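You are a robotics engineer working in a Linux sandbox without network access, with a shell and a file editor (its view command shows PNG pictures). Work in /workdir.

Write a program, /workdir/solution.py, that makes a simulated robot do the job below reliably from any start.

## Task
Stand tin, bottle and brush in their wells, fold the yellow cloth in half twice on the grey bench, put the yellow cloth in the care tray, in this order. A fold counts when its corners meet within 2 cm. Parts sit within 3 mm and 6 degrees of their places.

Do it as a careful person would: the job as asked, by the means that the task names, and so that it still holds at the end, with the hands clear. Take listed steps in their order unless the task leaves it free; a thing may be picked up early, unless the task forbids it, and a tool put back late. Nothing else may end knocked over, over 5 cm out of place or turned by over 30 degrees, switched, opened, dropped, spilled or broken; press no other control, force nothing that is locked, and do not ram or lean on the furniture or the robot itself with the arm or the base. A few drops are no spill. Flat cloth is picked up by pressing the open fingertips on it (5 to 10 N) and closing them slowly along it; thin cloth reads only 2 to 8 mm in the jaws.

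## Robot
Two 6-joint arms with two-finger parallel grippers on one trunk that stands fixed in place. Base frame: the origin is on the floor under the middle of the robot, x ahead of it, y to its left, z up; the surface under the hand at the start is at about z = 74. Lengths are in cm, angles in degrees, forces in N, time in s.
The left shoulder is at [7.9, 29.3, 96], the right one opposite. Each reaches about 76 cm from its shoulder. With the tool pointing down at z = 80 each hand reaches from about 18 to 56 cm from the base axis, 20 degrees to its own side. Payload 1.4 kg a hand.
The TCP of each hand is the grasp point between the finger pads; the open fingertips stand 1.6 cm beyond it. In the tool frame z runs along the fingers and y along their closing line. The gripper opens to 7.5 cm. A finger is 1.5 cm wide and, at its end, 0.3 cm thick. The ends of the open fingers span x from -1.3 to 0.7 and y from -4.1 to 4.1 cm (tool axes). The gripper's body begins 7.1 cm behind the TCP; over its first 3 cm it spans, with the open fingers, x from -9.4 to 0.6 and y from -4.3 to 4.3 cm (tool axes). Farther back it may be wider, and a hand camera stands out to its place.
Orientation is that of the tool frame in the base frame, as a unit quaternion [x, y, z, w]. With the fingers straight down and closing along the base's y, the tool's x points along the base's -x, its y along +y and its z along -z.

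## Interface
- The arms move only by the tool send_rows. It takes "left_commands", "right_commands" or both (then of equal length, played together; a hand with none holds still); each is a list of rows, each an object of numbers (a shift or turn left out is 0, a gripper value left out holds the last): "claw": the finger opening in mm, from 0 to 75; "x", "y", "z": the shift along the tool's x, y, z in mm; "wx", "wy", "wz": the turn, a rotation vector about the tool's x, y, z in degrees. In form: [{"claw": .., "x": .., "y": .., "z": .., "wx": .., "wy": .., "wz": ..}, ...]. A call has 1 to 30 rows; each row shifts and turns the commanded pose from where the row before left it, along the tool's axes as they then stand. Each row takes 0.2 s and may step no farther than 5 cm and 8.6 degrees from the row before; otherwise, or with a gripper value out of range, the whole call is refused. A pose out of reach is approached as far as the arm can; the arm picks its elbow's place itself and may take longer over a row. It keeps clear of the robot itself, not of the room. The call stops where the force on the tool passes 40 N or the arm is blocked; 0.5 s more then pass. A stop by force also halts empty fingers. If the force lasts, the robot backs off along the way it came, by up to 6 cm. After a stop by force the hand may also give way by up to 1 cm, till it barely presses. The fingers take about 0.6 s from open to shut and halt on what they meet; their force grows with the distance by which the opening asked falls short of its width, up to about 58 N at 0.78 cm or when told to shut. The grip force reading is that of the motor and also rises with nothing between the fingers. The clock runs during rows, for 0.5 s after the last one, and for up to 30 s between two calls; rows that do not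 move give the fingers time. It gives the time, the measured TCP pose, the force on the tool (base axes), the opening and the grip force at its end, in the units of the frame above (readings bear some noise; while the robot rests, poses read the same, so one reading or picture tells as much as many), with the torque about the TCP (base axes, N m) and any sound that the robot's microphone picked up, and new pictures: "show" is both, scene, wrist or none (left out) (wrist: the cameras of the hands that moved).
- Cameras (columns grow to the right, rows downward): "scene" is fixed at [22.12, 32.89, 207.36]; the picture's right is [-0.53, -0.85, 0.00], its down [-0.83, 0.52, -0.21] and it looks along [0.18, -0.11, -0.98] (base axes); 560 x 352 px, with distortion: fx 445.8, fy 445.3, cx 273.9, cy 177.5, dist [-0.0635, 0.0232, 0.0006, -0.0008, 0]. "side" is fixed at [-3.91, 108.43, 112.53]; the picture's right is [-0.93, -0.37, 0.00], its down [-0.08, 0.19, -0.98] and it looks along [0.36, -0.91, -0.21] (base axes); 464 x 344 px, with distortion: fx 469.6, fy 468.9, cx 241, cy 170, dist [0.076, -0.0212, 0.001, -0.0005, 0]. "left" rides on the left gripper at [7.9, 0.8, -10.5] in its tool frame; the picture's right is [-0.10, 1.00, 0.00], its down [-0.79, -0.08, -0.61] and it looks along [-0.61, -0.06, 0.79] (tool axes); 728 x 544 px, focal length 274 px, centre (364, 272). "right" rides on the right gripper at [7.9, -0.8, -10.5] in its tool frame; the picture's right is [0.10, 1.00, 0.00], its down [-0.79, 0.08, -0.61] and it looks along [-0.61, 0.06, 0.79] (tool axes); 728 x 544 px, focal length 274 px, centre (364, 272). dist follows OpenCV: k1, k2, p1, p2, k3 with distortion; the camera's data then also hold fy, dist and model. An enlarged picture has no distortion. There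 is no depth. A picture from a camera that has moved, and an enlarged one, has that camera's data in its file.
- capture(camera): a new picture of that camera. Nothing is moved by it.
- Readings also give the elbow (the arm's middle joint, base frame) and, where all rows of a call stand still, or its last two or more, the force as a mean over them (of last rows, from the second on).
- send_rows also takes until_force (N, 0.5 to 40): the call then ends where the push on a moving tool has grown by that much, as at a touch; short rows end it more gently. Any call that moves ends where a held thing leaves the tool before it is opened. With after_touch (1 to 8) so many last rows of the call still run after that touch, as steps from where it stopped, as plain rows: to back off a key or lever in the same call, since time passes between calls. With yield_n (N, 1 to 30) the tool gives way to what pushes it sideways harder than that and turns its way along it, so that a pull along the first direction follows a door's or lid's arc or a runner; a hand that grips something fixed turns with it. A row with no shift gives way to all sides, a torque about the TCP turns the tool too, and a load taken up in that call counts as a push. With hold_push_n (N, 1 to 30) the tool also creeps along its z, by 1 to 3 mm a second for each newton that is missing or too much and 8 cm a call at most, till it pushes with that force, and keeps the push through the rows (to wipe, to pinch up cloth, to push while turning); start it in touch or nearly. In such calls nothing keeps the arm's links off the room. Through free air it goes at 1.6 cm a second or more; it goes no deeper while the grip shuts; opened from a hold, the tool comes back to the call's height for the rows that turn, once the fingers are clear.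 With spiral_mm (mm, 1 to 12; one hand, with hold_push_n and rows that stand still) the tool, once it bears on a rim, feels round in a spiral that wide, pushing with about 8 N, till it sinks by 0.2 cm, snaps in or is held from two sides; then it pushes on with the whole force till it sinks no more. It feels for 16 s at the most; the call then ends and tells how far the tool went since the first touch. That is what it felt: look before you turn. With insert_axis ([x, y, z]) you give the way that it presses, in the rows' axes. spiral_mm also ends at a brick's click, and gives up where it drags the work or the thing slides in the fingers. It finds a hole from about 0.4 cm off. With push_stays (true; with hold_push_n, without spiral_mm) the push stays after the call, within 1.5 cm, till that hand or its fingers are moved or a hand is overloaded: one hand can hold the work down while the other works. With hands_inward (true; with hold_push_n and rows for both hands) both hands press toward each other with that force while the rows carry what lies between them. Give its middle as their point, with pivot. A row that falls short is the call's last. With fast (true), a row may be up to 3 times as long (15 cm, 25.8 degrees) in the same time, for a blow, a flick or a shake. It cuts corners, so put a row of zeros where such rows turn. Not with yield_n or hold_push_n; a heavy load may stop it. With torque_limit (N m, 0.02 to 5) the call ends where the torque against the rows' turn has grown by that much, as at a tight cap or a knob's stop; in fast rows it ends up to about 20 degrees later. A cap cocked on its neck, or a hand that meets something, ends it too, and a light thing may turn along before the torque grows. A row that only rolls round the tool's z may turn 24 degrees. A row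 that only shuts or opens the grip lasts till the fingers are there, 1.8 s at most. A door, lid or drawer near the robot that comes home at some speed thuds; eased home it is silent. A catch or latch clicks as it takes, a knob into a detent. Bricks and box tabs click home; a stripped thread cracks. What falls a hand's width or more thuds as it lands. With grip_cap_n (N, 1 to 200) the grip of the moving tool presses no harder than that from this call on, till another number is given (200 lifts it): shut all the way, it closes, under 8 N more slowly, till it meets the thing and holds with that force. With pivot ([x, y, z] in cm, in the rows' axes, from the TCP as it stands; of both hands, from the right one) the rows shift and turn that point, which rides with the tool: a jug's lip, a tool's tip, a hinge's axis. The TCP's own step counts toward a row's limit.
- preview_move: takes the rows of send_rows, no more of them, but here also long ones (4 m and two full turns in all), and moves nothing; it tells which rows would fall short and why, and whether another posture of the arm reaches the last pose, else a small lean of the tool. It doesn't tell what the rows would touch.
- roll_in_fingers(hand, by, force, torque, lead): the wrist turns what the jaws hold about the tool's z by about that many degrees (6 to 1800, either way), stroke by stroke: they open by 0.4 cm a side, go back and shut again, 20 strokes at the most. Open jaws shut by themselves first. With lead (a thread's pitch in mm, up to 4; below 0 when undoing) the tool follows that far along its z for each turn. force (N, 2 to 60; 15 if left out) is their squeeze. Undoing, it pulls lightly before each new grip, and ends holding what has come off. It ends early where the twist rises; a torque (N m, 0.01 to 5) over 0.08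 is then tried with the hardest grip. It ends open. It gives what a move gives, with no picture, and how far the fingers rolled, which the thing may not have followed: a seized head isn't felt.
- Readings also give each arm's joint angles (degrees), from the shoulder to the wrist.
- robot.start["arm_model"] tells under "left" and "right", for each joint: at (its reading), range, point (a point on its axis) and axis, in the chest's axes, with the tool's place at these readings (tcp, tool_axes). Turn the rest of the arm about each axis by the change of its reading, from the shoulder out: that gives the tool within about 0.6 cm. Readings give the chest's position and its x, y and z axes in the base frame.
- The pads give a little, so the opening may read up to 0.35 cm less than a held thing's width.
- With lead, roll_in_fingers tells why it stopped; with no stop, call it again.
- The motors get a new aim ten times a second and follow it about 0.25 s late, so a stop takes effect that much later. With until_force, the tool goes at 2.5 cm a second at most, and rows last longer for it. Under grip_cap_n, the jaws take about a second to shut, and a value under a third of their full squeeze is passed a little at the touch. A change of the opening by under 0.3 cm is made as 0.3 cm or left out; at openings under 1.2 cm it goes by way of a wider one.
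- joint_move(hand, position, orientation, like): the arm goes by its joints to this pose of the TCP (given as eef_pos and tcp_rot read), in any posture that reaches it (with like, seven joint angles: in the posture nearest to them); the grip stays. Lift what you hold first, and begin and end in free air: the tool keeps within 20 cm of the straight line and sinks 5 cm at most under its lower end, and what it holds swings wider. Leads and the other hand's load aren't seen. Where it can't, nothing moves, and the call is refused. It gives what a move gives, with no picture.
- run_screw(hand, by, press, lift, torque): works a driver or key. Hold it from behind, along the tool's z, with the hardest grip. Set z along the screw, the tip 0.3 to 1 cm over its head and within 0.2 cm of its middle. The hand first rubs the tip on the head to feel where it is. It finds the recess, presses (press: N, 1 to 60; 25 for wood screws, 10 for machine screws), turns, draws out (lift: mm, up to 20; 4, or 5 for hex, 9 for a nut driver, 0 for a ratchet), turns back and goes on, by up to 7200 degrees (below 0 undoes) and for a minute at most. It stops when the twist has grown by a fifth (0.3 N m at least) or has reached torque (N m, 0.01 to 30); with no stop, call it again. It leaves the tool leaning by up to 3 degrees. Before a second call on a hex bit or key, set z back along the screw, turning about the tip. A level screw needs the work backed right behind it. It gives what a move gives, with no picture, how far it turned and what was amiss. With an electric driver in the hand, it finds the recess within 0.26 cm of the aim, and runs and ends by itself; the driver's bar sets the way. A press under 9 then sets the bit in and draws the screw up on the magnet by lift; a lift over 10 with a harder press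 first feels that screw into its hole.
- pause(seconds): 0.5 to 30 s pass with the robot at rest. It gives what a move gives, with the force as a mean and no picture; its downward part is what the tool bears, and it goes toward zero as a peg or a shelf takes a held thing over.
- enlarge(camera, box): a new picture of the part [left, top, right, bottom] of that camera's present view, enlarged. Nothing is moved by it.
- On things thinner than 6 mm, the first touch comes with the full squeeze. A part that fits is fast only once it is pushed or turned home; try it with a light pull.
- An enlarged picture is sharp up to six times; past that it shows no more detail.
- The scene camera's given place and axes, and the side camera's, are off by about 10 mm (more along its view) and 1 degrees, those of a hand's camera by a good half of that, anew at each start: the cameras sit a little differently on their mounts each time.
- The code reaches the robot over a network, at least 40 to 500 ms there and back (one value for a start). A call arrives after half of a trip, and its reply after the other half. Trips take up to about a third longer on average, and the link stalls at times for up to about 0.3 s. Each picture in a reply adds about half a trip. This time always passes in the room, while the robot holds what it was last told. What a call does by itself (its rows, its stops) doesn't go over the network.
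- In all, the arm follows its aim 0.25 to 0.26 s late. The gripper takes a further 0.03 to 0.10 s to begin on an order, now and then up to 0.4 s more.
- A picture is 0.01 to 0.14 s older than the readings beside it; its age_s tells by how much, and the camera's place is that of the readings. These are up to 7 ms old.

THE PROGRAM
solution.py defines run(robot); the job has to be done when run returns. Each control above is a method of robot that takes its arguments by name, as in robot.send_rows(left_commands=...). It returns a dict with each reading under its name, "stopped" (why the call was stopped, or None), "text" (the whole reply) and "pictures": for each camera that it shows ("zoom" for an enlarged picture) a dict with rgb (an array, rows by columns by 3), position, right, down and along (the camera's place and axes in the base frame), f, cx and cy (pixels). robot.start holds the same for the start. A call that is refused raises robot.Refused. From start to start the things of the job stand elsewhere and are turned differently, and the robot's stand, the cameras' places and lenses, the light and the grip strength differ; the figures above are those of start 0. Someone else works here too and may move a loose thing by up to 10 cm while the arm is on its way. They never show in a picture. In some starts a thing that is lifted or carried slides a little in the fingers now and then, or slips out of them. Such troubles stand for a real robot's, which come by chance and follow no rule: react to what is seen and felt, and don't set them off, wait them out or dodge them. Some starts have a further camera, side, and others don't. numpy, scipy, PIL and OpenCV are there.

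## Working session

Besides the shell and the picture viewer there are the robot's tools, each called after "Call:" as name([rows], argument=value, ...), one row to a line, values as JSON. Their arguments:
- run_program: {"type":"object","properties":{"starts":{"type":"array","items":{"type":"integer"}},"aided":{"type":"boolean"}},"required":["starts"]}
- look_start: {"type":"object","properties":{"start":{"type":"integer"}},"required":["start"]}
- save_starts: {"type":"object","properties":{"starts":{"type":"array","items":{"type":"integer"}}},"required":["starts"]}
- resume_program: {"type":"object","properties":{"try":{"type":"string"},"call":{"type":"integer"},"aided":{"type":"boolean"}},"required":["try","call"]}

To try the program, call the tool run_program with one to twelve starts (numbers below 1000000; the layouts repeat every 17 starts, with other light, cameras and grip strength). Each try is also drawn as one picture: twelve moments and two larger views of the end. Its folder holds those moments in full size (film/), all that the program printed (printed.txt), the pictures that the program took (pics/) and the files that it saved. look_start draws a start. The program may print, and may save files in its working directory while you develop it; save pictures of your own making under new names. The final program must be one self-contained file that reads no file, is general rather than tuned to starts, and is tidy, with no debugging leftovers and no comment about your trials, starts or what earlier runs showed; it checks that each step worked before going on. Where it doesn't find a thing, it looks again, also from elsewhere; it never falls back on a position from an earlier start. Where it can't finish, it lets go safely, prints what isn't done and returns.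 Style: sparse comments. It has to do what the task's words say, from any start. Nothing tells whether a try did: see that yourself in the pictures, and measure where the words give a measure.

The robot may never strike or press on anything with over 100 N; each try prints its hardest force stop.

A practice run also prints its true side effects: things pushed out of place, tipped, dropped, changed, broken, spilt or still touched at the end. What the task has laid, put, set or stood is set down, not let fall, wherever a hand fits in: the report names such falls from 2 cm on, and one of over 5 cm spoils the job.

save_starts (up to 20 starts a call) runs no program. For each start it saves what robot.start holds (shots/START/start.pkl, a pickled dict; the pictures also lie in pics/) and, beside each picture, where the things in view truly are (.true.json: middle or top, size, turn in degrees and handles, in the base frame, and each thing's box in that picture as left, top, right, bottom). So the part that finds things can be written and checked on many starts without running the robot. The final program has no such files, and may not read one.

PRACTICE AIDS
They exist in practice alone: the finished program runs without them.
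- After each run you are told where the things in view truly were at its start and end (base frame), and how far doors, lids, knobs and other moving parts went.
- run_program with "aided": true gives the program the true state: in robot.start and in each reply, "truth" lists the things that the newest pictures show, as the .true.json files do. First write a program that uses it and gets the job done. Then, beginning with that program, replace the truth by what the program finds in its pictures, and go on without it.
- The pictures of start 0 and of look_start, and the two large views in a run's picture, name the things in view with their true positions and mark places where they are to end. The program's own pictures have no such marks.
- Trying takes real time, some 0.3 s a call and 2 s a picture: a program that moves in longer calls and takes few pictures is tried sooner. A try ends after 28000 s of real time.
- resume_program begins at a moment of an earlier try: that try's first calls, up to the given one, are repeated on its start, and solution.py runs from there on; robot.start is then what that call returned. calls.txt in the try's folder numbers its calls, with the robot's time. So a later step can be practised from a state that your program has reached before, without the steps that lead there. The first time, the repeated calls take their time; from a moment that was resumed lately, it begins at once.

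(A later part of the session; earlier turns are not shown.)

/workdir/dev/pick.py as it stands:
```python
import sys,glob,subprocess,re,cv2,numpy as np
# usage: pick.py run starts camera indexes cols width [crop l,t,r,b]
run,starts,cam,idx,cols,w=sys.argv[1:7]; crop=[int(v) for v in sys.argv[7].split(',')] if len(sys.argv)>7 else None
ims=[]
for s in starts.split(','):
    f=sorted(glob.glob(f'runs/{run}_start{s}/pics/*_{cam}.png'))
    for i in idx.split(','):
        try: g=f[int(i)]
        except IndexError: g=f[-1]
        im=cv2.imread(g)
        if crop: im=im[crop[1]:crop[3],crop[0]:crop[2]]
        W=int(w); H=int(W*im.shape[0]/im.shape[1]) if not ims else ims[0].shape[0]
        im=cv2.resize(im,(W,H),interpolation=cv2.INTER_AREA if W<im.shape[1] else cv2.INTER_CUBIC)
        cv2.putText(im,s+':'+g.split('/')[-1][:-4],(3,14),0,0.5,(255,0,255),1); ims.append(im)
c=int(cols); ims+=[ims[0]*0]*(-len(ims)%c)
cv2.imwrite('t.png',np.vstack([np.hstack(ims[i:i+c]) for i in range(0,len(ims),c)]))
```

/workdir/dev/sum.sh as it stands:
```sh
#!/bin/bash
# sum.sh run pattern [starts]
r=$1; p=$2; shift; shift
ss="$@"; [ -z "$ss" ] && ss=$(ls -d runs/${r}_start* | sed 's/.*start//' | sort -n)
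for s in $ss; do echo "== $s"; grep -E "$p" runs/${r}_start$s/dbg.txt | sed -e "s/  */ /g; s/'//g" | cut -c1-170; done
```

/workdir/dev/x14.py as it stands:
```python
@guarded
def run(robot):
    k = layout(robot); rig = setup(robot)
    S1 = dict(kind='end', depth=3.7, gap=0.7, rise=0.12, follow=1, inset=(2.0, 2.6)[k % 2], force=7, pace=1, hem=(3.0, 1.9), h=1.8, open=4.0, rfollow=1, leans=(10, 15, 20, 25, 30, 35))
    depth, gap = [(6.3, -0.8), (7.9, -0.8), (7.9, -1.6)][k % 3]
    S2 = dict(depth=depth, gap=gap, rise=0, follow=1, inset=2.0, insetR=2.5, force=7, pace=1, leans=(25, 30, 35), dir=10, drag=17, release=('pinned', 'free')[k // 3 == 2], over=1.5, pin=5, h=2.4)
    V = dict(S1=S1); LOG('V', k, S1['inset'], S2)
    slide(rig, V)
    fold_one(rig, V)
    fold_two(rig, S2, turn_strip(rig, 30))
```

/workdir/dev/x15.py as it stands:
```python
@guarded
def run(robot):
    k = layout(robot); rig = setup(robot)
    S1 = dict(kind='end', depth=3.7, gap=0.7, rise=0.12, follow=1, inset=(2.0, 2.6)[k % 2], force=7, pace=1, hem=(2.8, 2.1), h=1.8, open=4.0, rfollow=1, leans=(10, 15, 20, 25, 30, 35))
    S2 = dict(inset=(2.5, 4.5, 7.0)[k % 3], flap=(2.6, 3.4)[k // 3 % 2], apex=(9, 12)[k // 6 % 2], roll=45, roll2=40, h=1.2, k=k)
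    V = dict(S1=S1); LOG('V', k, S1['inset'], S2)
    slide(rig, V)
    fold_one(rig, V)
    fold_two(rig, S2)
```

```bash
cd /workdir; cat src/f_parts.py src/g_handling.py
```

```text
# ---------------------------------------------------------------- seeing the parts

TO_LIGHT, TO_DARK, OFF_WOOD = (0.8, 0.0, 0.0), (-0.8, 0.0, 0.0), (-0.7, 0.0, 0.7)


def ring(radius, z, eye, side, contrast, count=36):
    """A level circle's edges: those that face the eye (side 1), the others (-1) or all (0)."""
    shape = circle(radius, count)
    rows = level_edges(shape, z, contrast)
    return rows[faces(shape, eye) == (side > 0)] if side else rows


def flanks(radius, low, high, eye):
    spread = np.degrees(np.arccos(radius / max(norm(eye[:2]), radius)))
    outward = np.repeat(np.c_[heading(bearing(eye) + np.array([-spread, spread])).T, [0, 0]], 4, axis=0)
    return edges(radius * outward + np.tile(np.linspace(low, high, 4), 2)[:, None] * UP, UP, outward, TO_LIGHT)


def tin_edges(eye):
    return np.concatenate([ring(2.13, 2.4, eye, 0, TO_LIGHT), ring(2.32, 2.4, eye, 0, TO_DARK),
                           ring(2.715, 0.08, eye, 1, TO_LIGHT), ring(2.755, 2.31, eye, -1, TO_LIGHT),
                           flanks(2.73, 0.4, 2.0, eye)])


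def bottle_edges(eye):
    return np.concatenate([ring(1.64, 1.35, eye, 1, TO_LIGHT), ring(1.64, 3.89, eye, 1, TO_DARK),
                           ring(0.92, 5.34, eye, 1, TO_LIGHT, 24), ring(0.92, 6.7, eye, -1, TO_LIGHT, 24),
                           flanks(1.64, 1.5, 3.5, eye), flanks(0.92, 5.7, 6.5, eye)])


def brush_edges(eye):
    core, normals = rectangle((4.07, 1.175), 0.25)
    ahead = ((eye[:2] - core) * normals).sum(1)
    out, up = 0.42 * unit(np.c_[np.full(len(core), eye[2] - 2), -ahead]).T
    wood = level_edges((core + out[:, None] * normals, normals), np.where(ahead > 0, 1.44, 2.28) + up, OFF_WOOD)
    feet, normals = rectangle((4.36, 1.44), 0.4)
    return np.r_[wood, level_edges((feet, normals), 0, TO_LIGHT)[((eye[:2] - feet) * normals).sum(1) > 0.3 * eye[2]]]


def is_dark(rgb):
    return (rgb.max(-1) < 0.6) & ~is_brown(rgb)


def is_wood(rgb):
    red, green, blue = np.moveaxis(rgb, -1, 0)
    return (red > 1.12 * green) & (blue < 0.88 * green) & (blue > 0.48 * green) & (green > 0.4)


class Part:
    """A thing that goes in a well. Its frame lies in the middle of its underside, with x along it."""

    def __init__(self, name, size, grip, well, rim, edges_from, has_colour):
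        self.name, (self.length, self.width, self.height), self.grip = name, size, grip
        self.seat, self.depth = flat(*well, 0, TRAY_FLOOR), rim - TRAY_FLOOR
        self.edges_from, self.has_colour = edges_from, has_colour
        self.round = self.length == self.width
        self.pose = self.home = None

    def hull(self):
        outline = (circle(self.width / 2, 16) if self.round else rectangle((self.length / 2, self.width / 2), 0.8))[0]
        return np.concatenate([np.c_[outline, np.full(len(outline), z)] for z in (0, self.height)])

    def merit(self, view, pose):
        points, _, outward, contrast = np.split(self.edges_from(apply(inverse(pose), view.pose[:3, 3])), 4, axis=1)
        inner, outer = (view.pixels(points + side * outward, pose) for side in (-0.3, 0.3))
        step = ((view.colours(outer) - view.colours(inner)) * contrast).sum(1)
        return np.mean(np.clip(step, -0.05, 0.2) * view.shows(inner) * view.shows(outer))

    def fit(self, view, guesses, doubt, share=0.6):
        """The best of the fits from these guesses, or None."""
        scale = np.clip(view.focal / norm(guesses[0][:3, 3] - view.pose[:3, 3]) / 18, 0.5, 1.0)
        reaches, middle = [int(scale * reach + 1) for reach in (8, 5, 3, 2, 2)], self.height / 2 * UP
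        best = max((Fit(view, guess, self.edges_from, doubt, reaches, middle) for guess in guesses), key=lambda fit: fit.hits)
        return best.pose if best.share > share and best.hits > 22 else None

    def search(self, view, middle, radius, tray, on_tray=False):
        """The pose of the part, standing near a place on the bench or on the tray, or None."""
        level = BENCH + on_tray * TRAY_FLOOR
        plan = Plan(view, middle[:2] - radius, middle[:2] + radius, level + self.height, 0.5)
        size = int(1.3 * self.width) | 1
        crowd = cv2.blur((self.has_colour(plan.rgb) & plan.seen).astype(np.float32), (size, size)) > 0.35
        pale = cv2.blur(((plan.rgb.min(-1) > 0.5) & plan.seen).astype(np.float32), (21, 21)) > 0.25
        beyond = beyond_tray(tray, plan.places)
        places = plan.places[crowd & (beyond < -1 if on_tray else pale & (beyond > 1))]
        yaws = [0] if self.round else range(0, 180, 30)
        if len(places) == 0:
            return None
        poses = [flat(*place, yaw, level) for place in places[::1 + len(places) * len(yaws) // 3000] for yaw in yaws]
        merits, guesses = np.array([self.merit(view, pose) for pose in poses]), []
        for index in np.argsort(-merits)[:4]:
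            nearby = [poses[index] @ flat(x, y, yaw, 0) for x, y in np.mgrid[-0.6:0.7:0.3, -0.6:0.7:0.3].reshape(2, -1).T
                      for yaw in ([0] if self.round else (-12, -6, 0, 6, 12))]
            guesses.append(max(nearby, key=lambda pose: self.merit(view, pose)))
        pose = self.fit(view, guesses, [1, 1, 8, 0.6, 0.6, 0.15])
        if pose is None:
            tilts = [about(self.height * UP, np.r_[12 * heading(way), 0, 0, 0, 0.4]) for way in range(0, 360, 90)]
            pose = self.fit(view, [guess @ tilt for guess in guesses[:2] for tilt in tilts], [12, 12, 8, 1, 1, 0.6], 0.7)
        return pose

    def seen_near(self, view, guess):
        """The pose of the part where it is within a centimetre of the guess, or None."""
        tilt = 0.5 if abs(guess[2, 3] - BENCH) < 0.3 else 5.0
        steps = [(0, 0, 0), (0.5, 0, 0), (-0.5, 0, 0), (0, 0.5, 0), (0, -0.5, 0), (0, 0, 0.5), (0, 0, -0.5)]
        return self.fit(view, [shifted(guess, step) for step in steps], [tilt, tilt, 3, 0.4, 0.4, 0.3], 0.5)

    def seen_held(self, view, tool, held):
        """The part's pose in the tool's frame after it may have slid in the fingers, or None."""
        tilt = 5.0 if self.round else 0.6
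        guesses = [shifted(tool @ held, along * tool[:3, 0] - down * UP)
                   for down in (0, 0.5, -0.5, 1.0, 1.5, 2.0) for along in (0, 0.5, -0.5)]
        pose = self.fit(view, guesses, [tilt, tilt, 3, 0.4, 0.4, 0.3], 0.5)
        return None if pose is None else inverse(tool) @ pose


def make_parts():
    return [Part("tin", (5.6, 5.6, 2.4), 1.15, TIN_WELL, 1.33, tin_edges, is_dark),
            Part("bottle", (3.2, 3.2, 6.8), 2.6, BOTTLE_WELL, 1.5, bottle_edges, is_dark),
            Part("brush", (9.0, 3.2, 2.8), 1.3, BRUSH_WELL, 1.3, brush_edges, is_wood)]


# ---------------------------------------------------------------- standing the parts in their wells

SAFE_HEIGHT, CARRY_HEIGHT, HOVER, SPARE_OPENING = 10.0, 4.2, 0.5, 1.9
LOOKOUTS = [(-20, 0), (-20, 16), (-18, -15), (-6, -8), (-6, 10), (-26, 6), (4, -18)]


def spot(rig, view, part, middle, radius):
    for on_tray in (False, True):
        pose = part.search(view, middle, radius, rig.tray, on_tray)
        if pose is not None:
            return pose
    return None


def find_part(rig, part, parts):
    arm = rig.right
    for x, y in LOOKOUTS:
        place = rig.tray[:3, 3] + [x, y, 20]
        place[0] = max(place[0], 29)
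        rig.jump(arm, within_reach(arm, place, arm.toward(place) / 2, 5))
        view = rig.look(arm)
        for other in parts:
            if other.pose is None:
                other.pose = spot(rig, view, other, place, 30)
        if part.pose is not None:
            return
    raise Unfinished("the %s was not found standing" % part.name)


def pose_at_well(rig, part):
    """The yaw and the least lean with which the hand reaches the part's well."""
    well = rig.tray @ part.seat
    yaw = rig.right.toward(well[:3, 3])
    if not part.round:
        yaw += wrap(bearing(well[:3, 0]) - yaw, 180)
    for lean in range(5, 41, 5):
        poses = [tip_pose(well[:3, 3] + (part.grip + height) * UP, pointing(yaw, lean)) for height in (-0.5, 5)]
        if all(map(rig.right.reaches, poses)):
            return yaw, lean
    raise Unfinished("the %s's well is out of reach" % part.name)


def room_for_hand(rig, pose, part, parts):
    """The least distance from the open fingers and the camera to the bench, the tray and the other parts."""
    half = (part.width + SPARE_OPENING) / 2
    hand = apply(pose, [[x, side * (half + 0.4), z] for x, z in ((0.7, 1.6), (-0.8, 1.6), (-2, 0)) for side in (-1, 1)]
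                 + [[x, y, -9.5] for x in (7, 10) for y in (-3, 0, 2)])
    height, beyond = hand[:, 2] - BENCH, beyond_tray(rig.tray, hand)
    room = [np.maximum(np.abs(beyond + 0.3) - 0.3, height - TRAY_TOP).min(), (height + 0.6 * (beyond > 0)).min()]
    for other in parts:
        if other is not part and other.pose is not None:
            local = apply(inverse(other.pose), hand)
            local[:, 0] = np.maximum(np.abs(local[:, 0]) - (other.length - other.width) / 2, 0)
            room.append(np.maximum(np.hypot(*local[:, :2].T) - other.width / 2, local[:, 2] - other.height).min())
    return min(room)


def grip_pose(rig, part, parts):
    """The grip that leaves most room, is square to the part and suits its well best."""
    arm, middle = rig.right, apply(part.pose, part.grip * UP)
    lean, natural = pose_at_well(rig, part)[1], arm.toward(middle)
    yaws = natural + np.arange(-90, 91, 10) if part.round else bearing(part.pose[:3, 0]) + np.array([0, 180])
    tilt = np.degrees(np.cross(UP, part.pose[:3, 2]))
    options = []
    for yaw in yaws:
        for extra in (0, 5, 10, 20, -10, -20, -30):
            pose = tip_pose(middle, turn(tilt) @ pointing(yaw, lean + extra))
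            if arm.reaches(pose) and arm.reaches(shifted(pose, 5 * UP), 0.3):
                cost = abs(wrap(yaw - natural)) / 100 + (extra / 10 if extra >= 0 else 1 - extra / 30) + 2 * abs(pose[2, 1])
                options.append((cost - 4 * min(room_for_hand(rig, pose, part, parts), 1.2), pose))
    if not options:
        raise Unfinished("the %s is out of reach" % part.name)
    return min(options, key=lambda option: option[0])[1]


def raised(arm, pose, height):
    """The pose with the fingertips at this height, leaning outward as far as the arm needs."""
    return carried(arm, pose[:3, :3], on_bench(tip_of(pose), height))


def go_above(rig, arm, pose):
    """Brings an empty hand above a pose, by a way that passes over everything on the bench."""
    if tip_of(arm.pose)[2] < BENCH + SAFE_HEIGHT - 1:
        rig.move({arm: [raised(arm, arm.pose, SAFE_HEIGHT)]}, step=2.0)
    change = change_of(arm.pose[:3, 3], pose @ inverse(arm.pose))
    if norm(change[:3]) > 40 or norm(change[3:]) > 22 or not arm.sure:
        rig.jump(arm, raised(arm, pose, SAFE_HEIGHT + 5))
    rig.move({arm: [raised(arm, pose, SAFE_HEIGHT)]})


def pick_up(rig, part, parts):
    """Grips the part where it stands. Returns its pose in the tool's frame, or None if it must be tried anew."""
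    arm, grip = rig.right, grip_pose(rig, part, parts)
    go_above(rig, arm, grip)
    for height in (part.height - part.grip + 1.3, 0):
        rig.move({arm: [shifted(grip, height * UP)]}, step=1.5, opening=part.width + SPARE_OPENING)
        rig.settle([arm])
        view, before = rig.look(arm), part.pose
        part.pose = part.seen_near(view, before)
        if part.pose is None:
            part.pose = spot(rig, view, part, before[:3, 3], 15)
        if part.pose is None or norm(part.pose[:3, 3] - before[:3, 3]) > 1.5:
            return None
        spin = 0 if part.round else wrap(bearing(part.pose[:3, 0]) - bearing(before[:3, 0]), 180)
        grip = tip_pose(apply(part.pose, part.grip * UP), turn([0, 0, spin]) @ grip[:3, :3])
    if norm(tip_of(arm.pose) - tip_of(grip)) > 0.3:
        rig.move({arm: [grip]})
        rig.settle([arm])
    rig.grip([arm], [0] * 7, grip_cap_n=40)
    if not holds(arm, part):
        return None
    held = inverse(arm.pose) @ part.pose
    seen = part.seen_held(rig.look(arm), arm.pose, held)
    return shifted(held, [0, -held[1, 3], 0]) if seen is None else seen


def holds(arm, part):
    return abs(arm.opening - part.width + 0.1) < 0.5


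def in_well(part, pose, tray):
    """The pose that a part would have in its well, turned no more than is needed."""
    well = tray @ part.seat
    yaw = bearing((inverse(well) @ pose)[:3, 0])
    return well @ flat(0, 0, yaw if part.round else 180 * round(yaw / 180), 0)


def is_seated(part, pose, tray):
    outline = part.hull()[:len(part.hull()) // 2]
    off = apply(inverse(in_well(part, pose, tray)) @ pose, outline) - outline
    return off[:, 2].max() < 0.6 * part.depth and off[:, 2].mean() < 0.3 and np.hypot(*off[:, :2].T).max() < 0.5


def tray_behind(rig, view, part, pose, parts):
    """The tray's pose from what the parts leave in sight of it, or None."""
    for other in parts:
        if other.pose is not None:
            view.hide(1.05 * other.hull(), pose if other is part else other.pose)
    return tray_in(rig, view)


def upright_at(rig, part, held, place, fixed):
    """The pose in which the hand can best stand the held part at a place, or None. A fixed brush keeps its line."""
    arm, options = rig.right, []
    for yaw in range(0, 360, 180 if fixed and not part.round else 10):
        pose = place @ flat(0, 0, yaw, 0)
        hand = pose @ inverse(held)
        if apply(hand, [10, 0, -9.5])[2] > BENCH + 3 and all(arm.reaches(shifted(hand, z * UP), 0.5) for z in (-0.5, 4)):
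            options.append((abs(wrap(bearing(hand[:3, 1]) - 90 - arm.toward(place[:3, 3]))), pose))
    return min(options, key=lambda option: option[0])[1] if options else None


def carry(rig, part, held, goals):
    """Lifts the held part and takes it low over these poses. Returns whether it is still held."""
    arm = rig.right
    if not arm.sure:
        rig.jump(arm, arm.pose)

    def lift_needed():
        return BENCH + CARRY_HEIGHT - apply(arm.pose @ held, part.hull())[:, 2].min()

    for attempt in range(3):
        if lift_needed() > 0.7 and holds(arm, part):
            rig.move({arm: [raised(arm, arm.pose, tip_of(arm.pose)[2] - BENCH + lift_needed())]}, step=1.5, rest=2)
    for pose in goals:
        if not holds(arm, part) or lift_needed() > 1.2:
            return False
        rig.move({arm: [shifted(pose, (BENCH + CARRY_HEIGHT - pose[2, 3]) * UP) @ inverse(held)]}, step=2.0, rest=2)
        rig.settle([arm], 0.4, 1.5, 2)
    return holds(arm, part)


def lower_into_well(rig, part, held, parts):
    """Sets the held part down in its well. Returns its pose in the tool's frame, and whether the well was seen."""
    arm, tray = rig.right, rig.tray

    def measured():
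        nonlocal held, tray
        view = rig.look(arm)
        seen = part.seen_held(view, arm.pose, held)
        held = held if seen is None else seen
        tray = tray_behind(rig, view, part, arm.pose @ held, parts)
        return tray is not None and holds(arm, part)

    def from_seat(height):
        return shifted(in_well(part, arm.pose @ held, tray), height * UP) @ inverse(held)

    for attempt in range(5):
        if not measured():
            return held, False
        miss = change_of((arm.pose @ held)[:3, 3], from_seat(part.depth + HOVER) @ inverse(arm.pose))
        if norm(miss[3:5]) > 2.5 and not carry(rig, part, held, [from_seat(0) @ held]):
            return held, False
        if attempt == 4 or attempt and norm(miss[3:5]) < 0.1 and norm(miss[:3]) < 2:
            break
        rig.move({arm: [from_seat(part.depth + HOVER + 0.3 * (attempt == 0))]}, step=1.0)
        rig.settle([arm], 0.08)
    rig.move({arm: [from_seat(-0.3)]}, step=0.4)
    if measured() and not is_seated(part, arm.pose @ held, tray):
        rig.play({arm: [arm.aim] * 5}, hold_push_n=8, spiral_mm=5, insert_axis=(-UP @ arm.aim[:3, :3]).tolist())
        arm.restart(arm.read, sure=False)
    return held, True


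def let_part_go(rig, part):
    arm = rig.right
    if not arm.sure:
        rig.jump(arm, arm.pose)
    rig.grip([arm], [part.width + 1.2] * 3)
    rig.move({arm: [raised(arm, arm.pose, tip_of(arm.pose)[2] - BENCH + part.height - part.grip + 3)]}, step=1.0)


def put_back(rig, part, held):
    """Stands the held part where it was first found. Returns its pose in the tool's frame."""
    arm, home = rig.right, upright_at(rig, part, held, part.home, False)
    if home is not None and carry(rig, part, held, [home]):
        seen = part.seen_held(rig.look(arm), arm.pose, held)
        held = held if seen is None else seen
        rig.move({arm: [shifted(home, -0.2 * UP) @ inverse(held)]}, step=0.8)
    elif holds(arm, part):
        rig.move({arm: [shifted(arm.pose, -CARRY_HEIGHT * UP)]}, step=0.5, until_force=6)
    return held


def try_to_seat(rig, part, parts):
    """Takes the part to its well once, and notes where it is afterwards."""
    arm, held = rig.right, pick_up(rig, part, parts)
    if held is None:
        rig.grip([arm], [part.width + SPARE_OPENING] * 2)
        return
    goal, down = upright_at(rig, part, held, rig.tray @ part.seat, True), False
    if goal is not None:
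        # The brush comes in lengthwise, past the bottle.
        direct = part.round or beyond_tray(rig.tray, part.pose[:3, 3]) < 0
        if carry(rig, part, held, [goal] if direct else [shifted(goal, -13 * rig.tray[:3, 0]), goal]):
            held, down = lower_into_well(rig, part, held, parts)
    lost_tray = goal is not None and holds(arm, part) and not down
    if holds(arm, part) and not down:
        held = put_back(rig, part, held)
    place = arm.pose @ held
    let_part_go(rig, part)
    view = rig.look(arm)
    part.pose = part.seen_near(view, in_well(part, place, rig.tray)) if down else None
    if part.pose is None:
        part.pose = spot(rig, view, part, place[:3, 3], 15)
    if lost_tray:
        go_above(rig, arm, arm.pose)
        find_tray_again(rig)
    elif down and part.pose is not None:
        tray = tray_behind(rig, view, part, part.pose, parts)
        part.pose = part.pose if tray is None else rig.tray @ inverse(tray) @ part.pose


def stand_in_well(rig, part, parts):
    for attempt in range(8):
        if part.pose is None:
            go_above(rig, rig.right, rig.right.pose)
            find_part(rig, part, parts)
        if is_seated(part, part.pose, rig.tray):
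            return
        if part.pose[2, 2] > 0.99 and beyond_tray(rig.tray, part.pose[:3, 3]) > part.length / 2 or part.home is None:
            part.home = flat(*part.pose[:2, 3], bearing(part.pose[:3, 0]))
        try_to_seat(rig, part, parts)
    if part.pose is None or not is_seated(part, part.pose, rig.tray):
        raise Unfinished("the %s could not be stood in its well" % part.name)
```

```bash
cd /workdir; ls runs/034_start1/pics | head -80; grep -n -E '^(DRAG|LAY_IN_TWO)' runs/034_start1/dbg.txt | cut -c1-40; awk '/^LAY_IN_TWO/{f=1} f' runs/034_start1/dbg.txt | cut -c1-170 | head -60
```

```text
000_left.json
000_left.png
000_right.json
000_right.png
000_scene.json
000_scene.png
000_side.json
000_side.png
001_scene.json
001_scene.png
007_right.json
007_right.png
010_right.json
010_right.png
014_right.json
014_right.png
017_right.json
017_right.png
021_right.json
021_right.png
024_right.json
024_right.png
030_left.json
030_left.png
034_left.json
034_left.png
037_left.json
037_left.png
041_left.json
041_left.png
044_left.json
044_left.png
048_left.json
048_left.png
051_left.json
051_left.png
055_left.json
055_left.png
060_left.json
060_left.png
063_zoom.json
063_zoom.png
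071_left.json
071_left.png
072_right.json
072_right.png
088_zoom.json
088_zoom.png
095_left.json
095_left.png
096_right.json
096_right.png
099_left.json
099_left.png
100_right.json
100_right.png
107_zoom.json
107_zoom.png
114_left.json
114_left.png
128_left.json
128_left.png
131_left.json
131_left.png
133_left.json
133_left.png
135_left.json
135_left.png
138_zoom.json
138_zoom.png
140_left.json
140_left.png
149_left.json
149_left.png
151_left.json
151_left.png
154_left.json
154_left.png
156_left.json
156_left.png
112:LAY_IN_TWO (True, ([-0.2, -0.5, 0.2]
139:DRAG ('F 5 L 0', 'want 24.8 seen 6.6
162:DRAG ('F 5 L 0', 'want 20.9 seen 21.
197:DRAG ('F 5 L 0', 'want 16.4 seen 15.
LAY_IN_TWO (True, ([-0.2, -0.5, 0.2], [0.7, 0.4, 0.5]))
  #90 joint_move t=113.7 real=1.6 {'hand': 'right'} r p=[25.81, -42.55, 96.03] F=[2.8, -1.5, 1.0] T=[0.01, 0.0, 0.03] w=3.77 g=0 
  #91 send_rows t=114.8 real=1.5 {'right_commands': 2} r p=[25.77, -42.49, 96.02] F=[1.5, -1.0, 1.0] T=[-0.01, 0.01, 0.0] w=3.77 g=0 
  #92 joint_move t=116.2 real=1.2 {'hand': 'left'} l p=[42.92, 20.55, 92.9] F=[-3.2, 1.3, -1.4] T=[-0.05, -0.01, -0.06] w=3.80 g=0 
  #93 send_rows t=117.3 real=0.8 {'left_commands': 2} l p=[42.34, 20.45, 93.02] F=[-2.1, 0.8, -1.4] T=[0.0, -0.01, -0.05] w=3.80 g=0 
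  #94 send_rows t=119.1 real=1.3 {'left_commands': 4} l p=[42.36, 20.47, 93.01] F=[-2.5, 0.8, -0.4] T=[-0.05, -0.04, -0.01] w=0.00 g=40 
  #95 capture t=119.1 real=1.3 {'camera': 'left'} 
  #96 send_rows t=121.9 real=2.1 {'left_commands': 9} l p=[42.1, 12.2, 78.56] F=[-2.1, 0.4, 0.3] T=[-0.01, 0.02, -0.07] w=0.00 g=40 
  #97 send_rows t=123.4 real=1.9 {'left_commands': 4} l p=[42.11, 12.14, 77.23] F=[0.3, 0.0, 1.1] T=[0.0, 0.05, 0.0] w=0.00 g=39 
  #98 send_rows t=124.6 real=0.9 {'left_commands': 3} l p=[41.99, 12.27, 77.09] F=[0.0, 0.4, 0.7] T=[-0.05, 0.02, -0.04] w=0.00 g=39 
  #99 send_rows t=125.9 real=1.1 {'left_commands': 3} l p=[42.01, 12.43, 77.13] F=[-1.4, 0.3, 0.6] T=[-0.02, 0.01, -0.05] w=0.00 g=40 
  #100 send_rows t=127.1 real=1.0 {'left_commands': 3} l p=[42.02, 12.37, 77.2] F=[-1.7, 0.3, -0.3] T=[-0.01, -0.01, -0.04] w=0.00 g=40 
  #101 send_rows t=128.8 real=1.7 {'left_commands': 5} l p=[42.17, 12.32, 76.19] F=[1.4, -0.4, 1.1] T=[0.08, 0.01, -0.03] w=0.00 g=39 
  #102 send_rows t=130.1 real=2.3 {'left_commands': 3} l p=[42.18, 12.3, 75.89] F=[-0.3, 0.4, 1.7] T=[0.04, -0.01, 0.01] w=0.00 g=39 
  #103 send_rows t=131.3 real=1.9 {'left_commands': 3} l p=[42.17, 12.29, 75.82] F=[-0.6, 0.2, 2.2] T=[0.05, -0.03, -0.07] w=0.00 g=39 
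  #104 send_rows t=132.6 real=2.5 {'left_commands': 3} l p=[42.17, 12.29, 75.79] F=[-0.3, 0.4, 2.7] T=[0.02, 0.02, 0.0] w=0.00 g=39 
  #105 send_rows t=133.8 real=2.5 {'left_commands': 3} l p=[42.17, 12.28, 75.77] F=[-0.9, 0.5, 3.2] T=[0.04, 0.0, -0.04] w=0.00 g=39 
  #106 send_rows t=135.1 real=2.5 {'left_commands': 3} l p=[42.21, 12.29, 75.71] F=[0.2, 0.0, 4.7] T=[0.05, 0.0, -0.04] w=0.00 g=39 
  #107 capture t=135.1 real=1.3 {'camera': 'left'} 
  #108 send_rows t=137.2 real=4.2 {'left_commands': 6} l p=[42.59, 15.03, 75.71] F=[2.5, -4.2, 8.7] T=[0.06, -0.05, 0.02] w=0.00 g=39 
  #109 capture t=137.2 real=2.0 {'camera': 'left'} 
  #110 send_rows t=139.3 real=4.6 {'left_commands': 6} l p=[43.28, 19.57, 75.71] F=[1.5, -3.1, 6.8] T=[0.02, -0.07, 0.02] w=0.00 g=39 
  #111 capture t=139.3 real=1.5 {'camera': 'left'} 
  #112 send_rows t=141.4 real=5.2 {'left_commands': 6} l p=[43.93, 24.14, 75.66] F=[0.9, -2.9, 5.6] T=[-0.03, -0.07, 0.04] w=0.00 g=39 
  #113 capture t=141.4 real=1.4 {'camera': 'left'} 
  #114 send_rows t=145.9 real=5.8 {'left_commands': 18} l p=[43.46, 23.97, 78.24] F=[1.3, -1.0, -2.1] T=[-0.03, -0.04, 0.04] w=0.00 g=40 
  #115 enlarge t=145.9 real=1.2 {'camera': 'side', 'box': [301, 150, 422, 239]} 
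DRAG ('F 5 L 0', 'want 24.8 seen 6.6 went 11.6', 'got', [-0.0, 4.6], 'way 81', 'aside 0.7', 'dir -96', 20)
  #116 send_rows t=148.4 real=1.7 {'left_commands': 8} l p=[42.42, 27.14, 92.59] F=[0.5, 0.2, -1.1] T=[-0.04, -0.04, 0.06] w=0.00 g=39 
  #117 capture t=148.4 real=1.1 {'camera': 'left'} 
  #118 send_rows t=151.1 real=2.0 {'left_commands': 9} l p=[43.9, 16.48, 78.37] F=[-3.0, 0.5, 0.3] T=[0.01, 0.05, -0.04] w=0.00 g=39 
  #119 send_rows t=152.6 real=1.2 {'left_commands': 4} l p=[44.08, 16.38, 77.21] F=[-0.1, 0.2, 1.6] T=[0.03, 0.06, -0.08] w=0.00 g=39 
  #120 send_rows t=154.2 real=1.6 {'left_commands': 5} l p=[44.14, 16.34, 76.19] F=[-0.1, 0.6, 1.4] T=[0.03, 0.02, -0.04] w=0.00 g=39 
  #121 send_rows t=155.5 real=1.9 {'left_commands': 3} l p=[44.16, 16.36, 75.97] F=[0.4, 0.1, 1.6] T=[0.05, 0.06, -0.02] w=0.00 g=39 
  #122 send_rows t=156.8 real=1.9 {'left_commands': 3} l p=[44.16, 16.32, 75.76] F=[0.2, 1.1, 2.2] T=[0.0, 0.05, -0.03] w=0.00 g=39 
  #123 send_rows t=158.0 real=2.3 {'left_commands': 3} l p=[44.16, 16.32, 75.74] F=[0.7, 0.8, 2.4] T=[0.01, 0.04, -0.04] w=0.00 g=40 
  #124 send_rows t=159.3 real=3.0 {'left_commands': 3} l p=[44.16, 16.31, 75.71] F=[-0.9, 1.4, 4.4] T=[0.02, 0.04, -0.01] w=0.00 g=40 
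  #125 capture t=159.3 real=1.4 {'camera': 'left'} 
  #126 send_rows t=161.3 real=4.3 {'left_commands': 6} l p=[44.61, 19.15, 75.69] F=[3.0, -4.4, 7.2] T=[0.08, -0.07, 0.03] w=0.00 g=39 
  #127 capture t=161.3 real=1.4 {'camera': 'left'} 
  #128 send_rows t=163.4 real=4.7 {'left_commands': 6} l p=[45.21, 23.82, 75.67] F=[2.4, -1.9, 6.6] T=[0.01, -0.07, 0.01] w=0.00 g=40 
  #129 capture t=163.4 real=1.9 {'camera': 'left'} 
  #130 send_rows t=165.6 real=4.1 {'left_commands': 6} l p=[45.56, 28.8, 75.68] F=[-4.4, -1.1, 3.5] T=[-0.04, -0.06, 0.01] w=0.00 g=39 
  #131 capture t=165.6 real=1.3 {'camera': 'left'} 
  #132 send_rows t=167.7 real=4.4 {'left_commands': 6} l p=[46.26, 33.24, 75.66] F=[-4.3, -1.3, 3.6] T=[-0.05, -0.04, 0.02] w=0.00 g=39 
  #133 capture t=167.7 real=1.4 {'camera': 'left'} 
  #134 send_rows t=169.8 real=4.7 {'left_commands': 6} l p=[47.08, 37.74, 75.65] F=[-3.5, -2.1, 3.7] T=[-0.03, -0.06, 0.03] w=0.00 g=40 
  #135 capture t=169.8 real=1.4 {'camera': 'left'} 
  #136 send_rows t=176.7 real=7.5 {'left_commands': 30} l p=[46.86, 37.67, 78.76] F=[-4.1, -1.1, 1.2] T=[-0.01, -0.02, 0.06] w=0.00 g=39 
  #137 enlarge t=176.7 real=1.2 {'camera': 'side', 'box': [304, 157, 430, 251]} 
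DRAG ('F 5 L 0', 'want 20.9 seen 21.4 went 21.1', 'got', [0.7, 6.7], 'way 81', 'aside 2.7', 'dir -110', 20)
  #138 send_rows t=179.4 real=2.0 {'left_commands': 9} l p=[44.2, 46.35, 91.87] F=[-2.8, -0.9, -2.2] T=[0.01, -0.04, 0.05] w=0.00 g=40 
  #139 capture t=179.4 real=1.2 {'camera': 'left'} 
  #140 joint_move t=180.9 real=0.9 {'hand': 'left'} l p=[43.73, 20.45, 88.76] F=[4.4, -2.5, 0.7] T=[0.03, 0.01, -0.06] w=0.00 g=40 
  #141 send_rows t=182.0 real=0.6 {'left_commands': 2} l p=[44.14, 20.88, 88.77] F=[3.2, -1.1, 1.4] T=[-0.01, 0.05, -0.05] w=0.00 g=40 
  #142 send_rows t=184.0 real=1.6 {'left_commands': 7} l p=[43.85, 20.83, 78.36] F=[-0.6, 0.6, 0.8] T=[0.01, -0.02, -0.03] w=0.00 g=39 
  #143 send_rows t=185.5 real=1.1 {'left_commands': 4} l p=[43.96, 20.75, 77.13] F=[0.5, -0.1, 0.5] T=[0.0, 0.08, -0.03] w=0.00 g=39 
  #144 send_rows t=186.7 real=1.0 {'left_commands': 3} l p=[43.95, 20.88, 77.09] F=[-0.1, 0.1, 1.8] T=[-0.02, 0.02, -0.06] w=0.00 g=39 
  #145 send_rows t=188.4 real=2.4 {'left_commands': 5} l p=[44.02, 20.87, 76.12] F=[-0.1, -0.2, 1.4] T=[-0.03, 0.02, -0.06] w=0.00 g=39 
  #146 send_rows t=189.7 real=1.1 {'left_commands': 3} l p=[44.06, 20.88, 75.88] F=[-0.2, -0.3, 2.1] T=[-0.06, 0.04, -0.02] w=0.00 g=39 
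```

```bash
cd /workdir; python3 dev/pick.py 034 1,8 zoom 1,2,3,4,5,6,7,8 4 400
```

```text
(no output)
```

View /workdir/t.png

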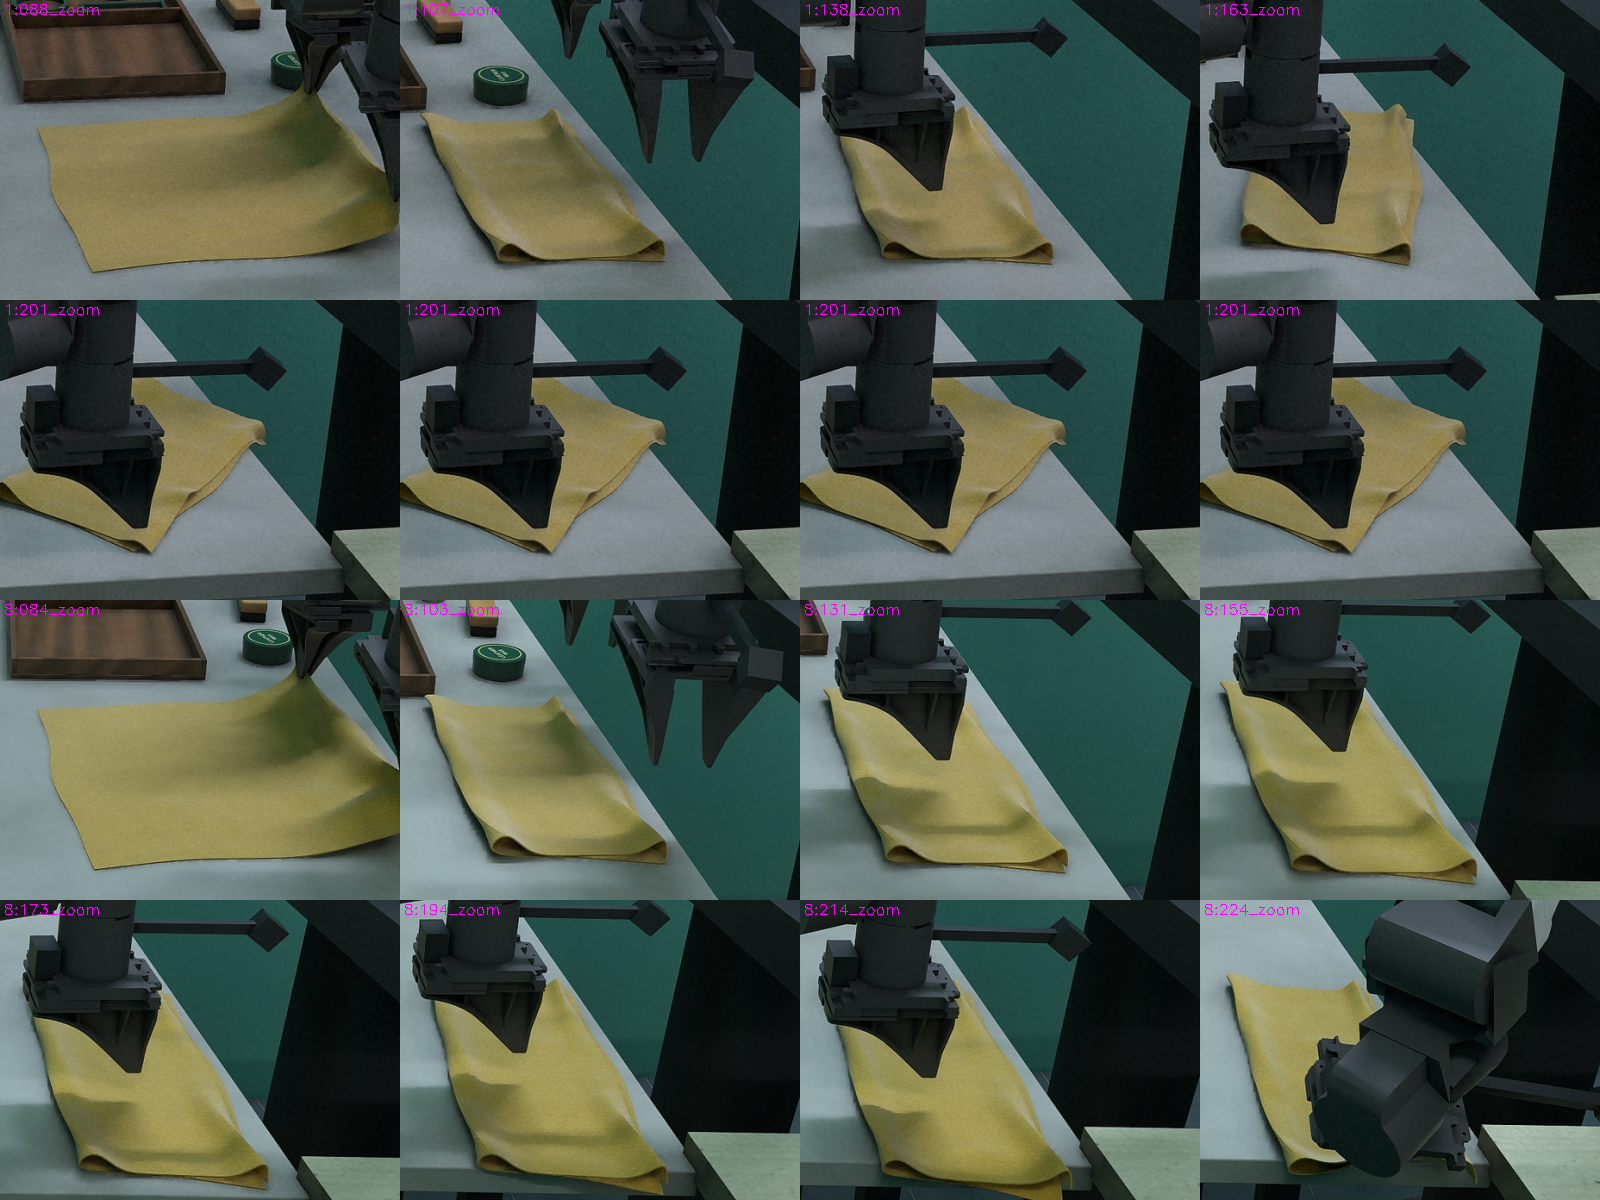

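```bash
cd /workdir; dev/sum.sh 033 '^DRAG' | cut -c1-150 | head -90; grep -n "aside" bak/src_c/i_folding.py
```

```text
== 1
== 3
DRAG (hop 4.6 F 5 W 0, 9.0 0.34, dir -93)
DRAG (hop 2.5 F 9 W 0, 9.0 0.31, dir -95)
DRAG (hop 1.5 F 3 W 6, 9.0 0.22, dir -96)
DRAG (hop 2.5 F 5 W 0, 9.0 0.41, dir -95)
DRAG (hop 1.5 F 5 W 0, 9.0 0.49, dir -96)
DRAG (hop 2.5 F 2.5 W 0, 9.0 0.82, dir 98)
== 4
DRAG (hop 2.5 F 9 W 0, 9.0 0.50, dir -92)
DRAG (hop 1.5 F 3 W 6, 9.0 0.42, dir -91)
DRAG (hop 2.5 F 5 W 0, 9.0 0.48, dir -94)
DRAG (hop 1.5 F 5 W 0, 9.0 0.67, dir -98)
DRAG (hop 2.5 F 2.5 W 0, 9.0 0.49, dir 51)
== 6
DRAG (hop 2.5 F 5 W 0, 9.0 0.41, dir -91)
DRAG (hop 1.5 F 5 W 0, 9.0 0.43, dir -90)
DRAG (hop 2.5 F 2.5 W 0, 9.0 0.33, dir -88)
DRAG (hop 2.5 F 5 W 6, 9.0 0.26, dir -88)
DRAG (hop 4.6 F 5 W 0, 9.0 0.22, dir -87)
DRAG (hop 2.5 F 9 W 0, 9.0 0.24, dir -85)
DRAG (hop 1.5 F 3 W 6, 8.9 0.20, dir -88)
DRAG (hop 2.5 F 5 W 0, 6.7 0.32, dir -91)
DRAG (hop 1.5 F 5 W 0, 4.2 0.34, dir -91)
DRAG (hop 2.5 F 2.5 W 0, 2.6 0.47, dir -91)
DRAG (hop 2.5 F 5 W 6, 1.3 0.19, dir -91)
DRAG (hop 4.6 F 5 W 0, 1.0 0.00, dir -91)
DRAG (hop 2.5 F 9 W 0, 1.1 0.00, dir -91)
DRAG (hop 1.5 F 3 W 6, 1.0 0.16, dir -91)
== 9
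DRAG (hop 2.5 F 5 W 6, 9.0 0.34, dir -90)
DRAG (hop 4.6 F 5 W 0, 9.0 0.43, dir -89)
DRAG (hop 2.5 F 9 W 0, 9.0 0.41, dir -87)
DRAG (hop 1.5 F 3 W 6, 8.2 0.54, dir -87)
DRAG (hop 2.5 F 5 W 0, 2.3 0.50, dir -87)
DRAG (hop 1.5 F 5 W 0, 1.7 0.32, dir -87)
DRAG (hop 2.5 F 2.5 W 0, 1.4 0.25, dir -87)
DRAG (hop 2.5 F 5 W 6, 1.7 -0.10, dir -87)
== 14
DRAG (hop 1.5 F 5 W 0, 9.0 0.43, dir -93)
DRAG (hop 2.5 F 2.5 W 0, 9.0 -0.10, dir -94)
DRAG (hop 2.5 F 5 W 6, 9.0 0.40, dir -95)
DRAG (hop 4.6 F 5 W 0, 9.0 0.39, dir -95)
DRAG (hop 2.5 F 9 W 0, 9.0 0.38, dir -99)
DRAG (hop 1.5 F 3 W 6, 9.0 0.19, dir -97)
DRAG (hop 2.5 F 5 W 0, 9.0 0.27, dir -95)
DRAG (hop 1.5 F 5 W 0, 8.8 0.26, dir -94)
DRAG (hop 2.5 F 2.5 W 0, 5.7 0.19, dir -93)
DRAG (hop 2.5 F 5 W 6, 4.3 0.36, dir -93)
DRAG (hop 4.6 F 5 W 0, 2.4 0.50, dir -92)
DRAG (hop 2.5 F 9 W 0, 1.4 0.02, dir -92)
DRAG (hop 1.5 F 3 W 6, 1.5 0.15, dir -92)
DRAG (hop 2.5 F 5 W 0, 1.6 -0.18, dir -90)grep: bak/src_c/i_folding.py: No such file or directory
```

```bash
cd /workdir; ls runs/034_start8/pics/*.png | tail -16; python3 dev/pick.py 034 8 zoom -4,-3,-2,-1 4 400; cp t.png t2.png; python3 dev/pick.py 034 8 left -5,-4,-3,-2 4 400; python3 -c "
import cv2,numpy as np
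a=cv2.imread('t2.png');b=cv2.imread('t.png');cv2.imwrite('t.png',np.vstack([a,b]))"
```

```text
runs/034_start8/pics/196_left.png
runs/034_start8/pics/207_left.png
runs/034_start8/pics/209_left.png
runs/034_start8/pics/211_left.png
runs/034_start8/pics/214_zoom.png
runs/034_start8/pics/216_left.png
runs/034_start8/pics/219_left.png
runs/034_start8/pics/224_zoom.png
runs/034_start8/pics/230_left.png
runs/034_start8/pics/232_left.png
runs/034_start8/pics/234_left.png
runs/034_start8/pics/238_zoom.png
runs/034_start8/pics/242_zoom.png
runs/034_start8/pics/248_right.png
runs/034_start8/pics/250_right.png
runs/034_start8/pics/253_right.png
```

View /workdir/t.png

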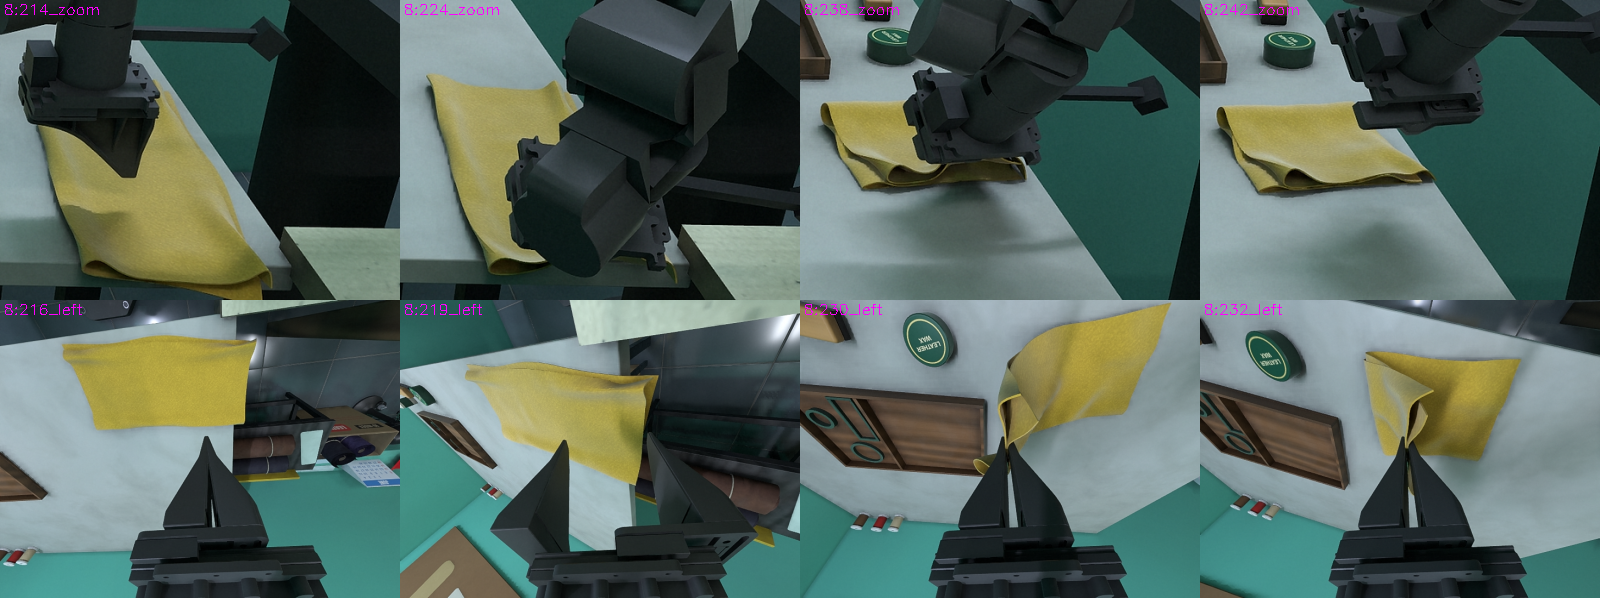

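```bash
cd /workdir; cat dev/ld.py; grep -n "def " dev/cl8.py dev/x16.py dev/x15.py dev/x14.py | head -40
```

```text
import sys, glob, json, pickle, cv2, numpy as np
from PIL import Image
exec(''.join(open(f).read() for f in sorted(glob.glob('/workdir/src/*.py'))))
np.set_printoptions(precision=2, suppress=True, linewidth=200)
def load(run, s):
    d = f'/workdir/runs/{run}_start{s}'; S = pickle.load(open(d + '/shots.pkl', 'rb'))
    zs = sorted(glob.glob(d + '/pics/*_zoom.png')); rs = sorted(glob.glob(d + '/pics/*_right.png'))
    wr = [x for x in S if x['tag'] != 'overview']; rs = rs[len(rs) - len(wr):]
    for x, f in list(zip(wr, rs)) + list(zip([x for x in S if x['tag'] == 'overview'], zs)):
        j = json.load(open(f[:-3] + 'json')); j['rgb'] = np.array(Image.open(f).convert('RGB')); x['pic'] = j; x['file'] = f
    return S
def view_of(x):
    v = View(x['pic'], x['cam'])
    if 'tool' in x:
        for b in hand_blocks(x['opening']): v.hide(b, x['tool'])
    return v
NAMES = dict(tin='green wax tin', bottle='leather cream bottle', brush='wooden polishing brush'); HEIGHT = dict(tin=2.4, bottle=6.8, brush=2.8)
def true_part(x, name):
    t = x['truth'][NAMES[name]]; c = apply(x['TW'], t['centre'])
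    return flat(c[0], c[1], t['yaw'] + 90 + bearing(x['TW'][:3, 0]), c[2] - HEIGHT[name] / 2)
def sheet(ims, cols, f='/workdir/t.png'):
    ims = list(ims); ims += [ims[0] * 0] * (-len(ims) % cols)
    cv2.imwrite(f, np.vstack([np.hstack(ims[i:i + cols]) for i in range(0, len(ims), cols)])[..., ::-1])
dev/cl8.py:1:def rolled(arm, point, way, roll, least=0):
dev/cl8.py:6:def lower_side(way, roll):
dev/cl8.py:8:def drag(rig, arm, P, shift, opening, force, spin=0):
dev/cl8.py:16:def fold_two(rig, S):
dev/x16.py:2:def run(robot):
dev/x15.py:2:def run(robot):
dev/x14.py:2:def run(robot):
```

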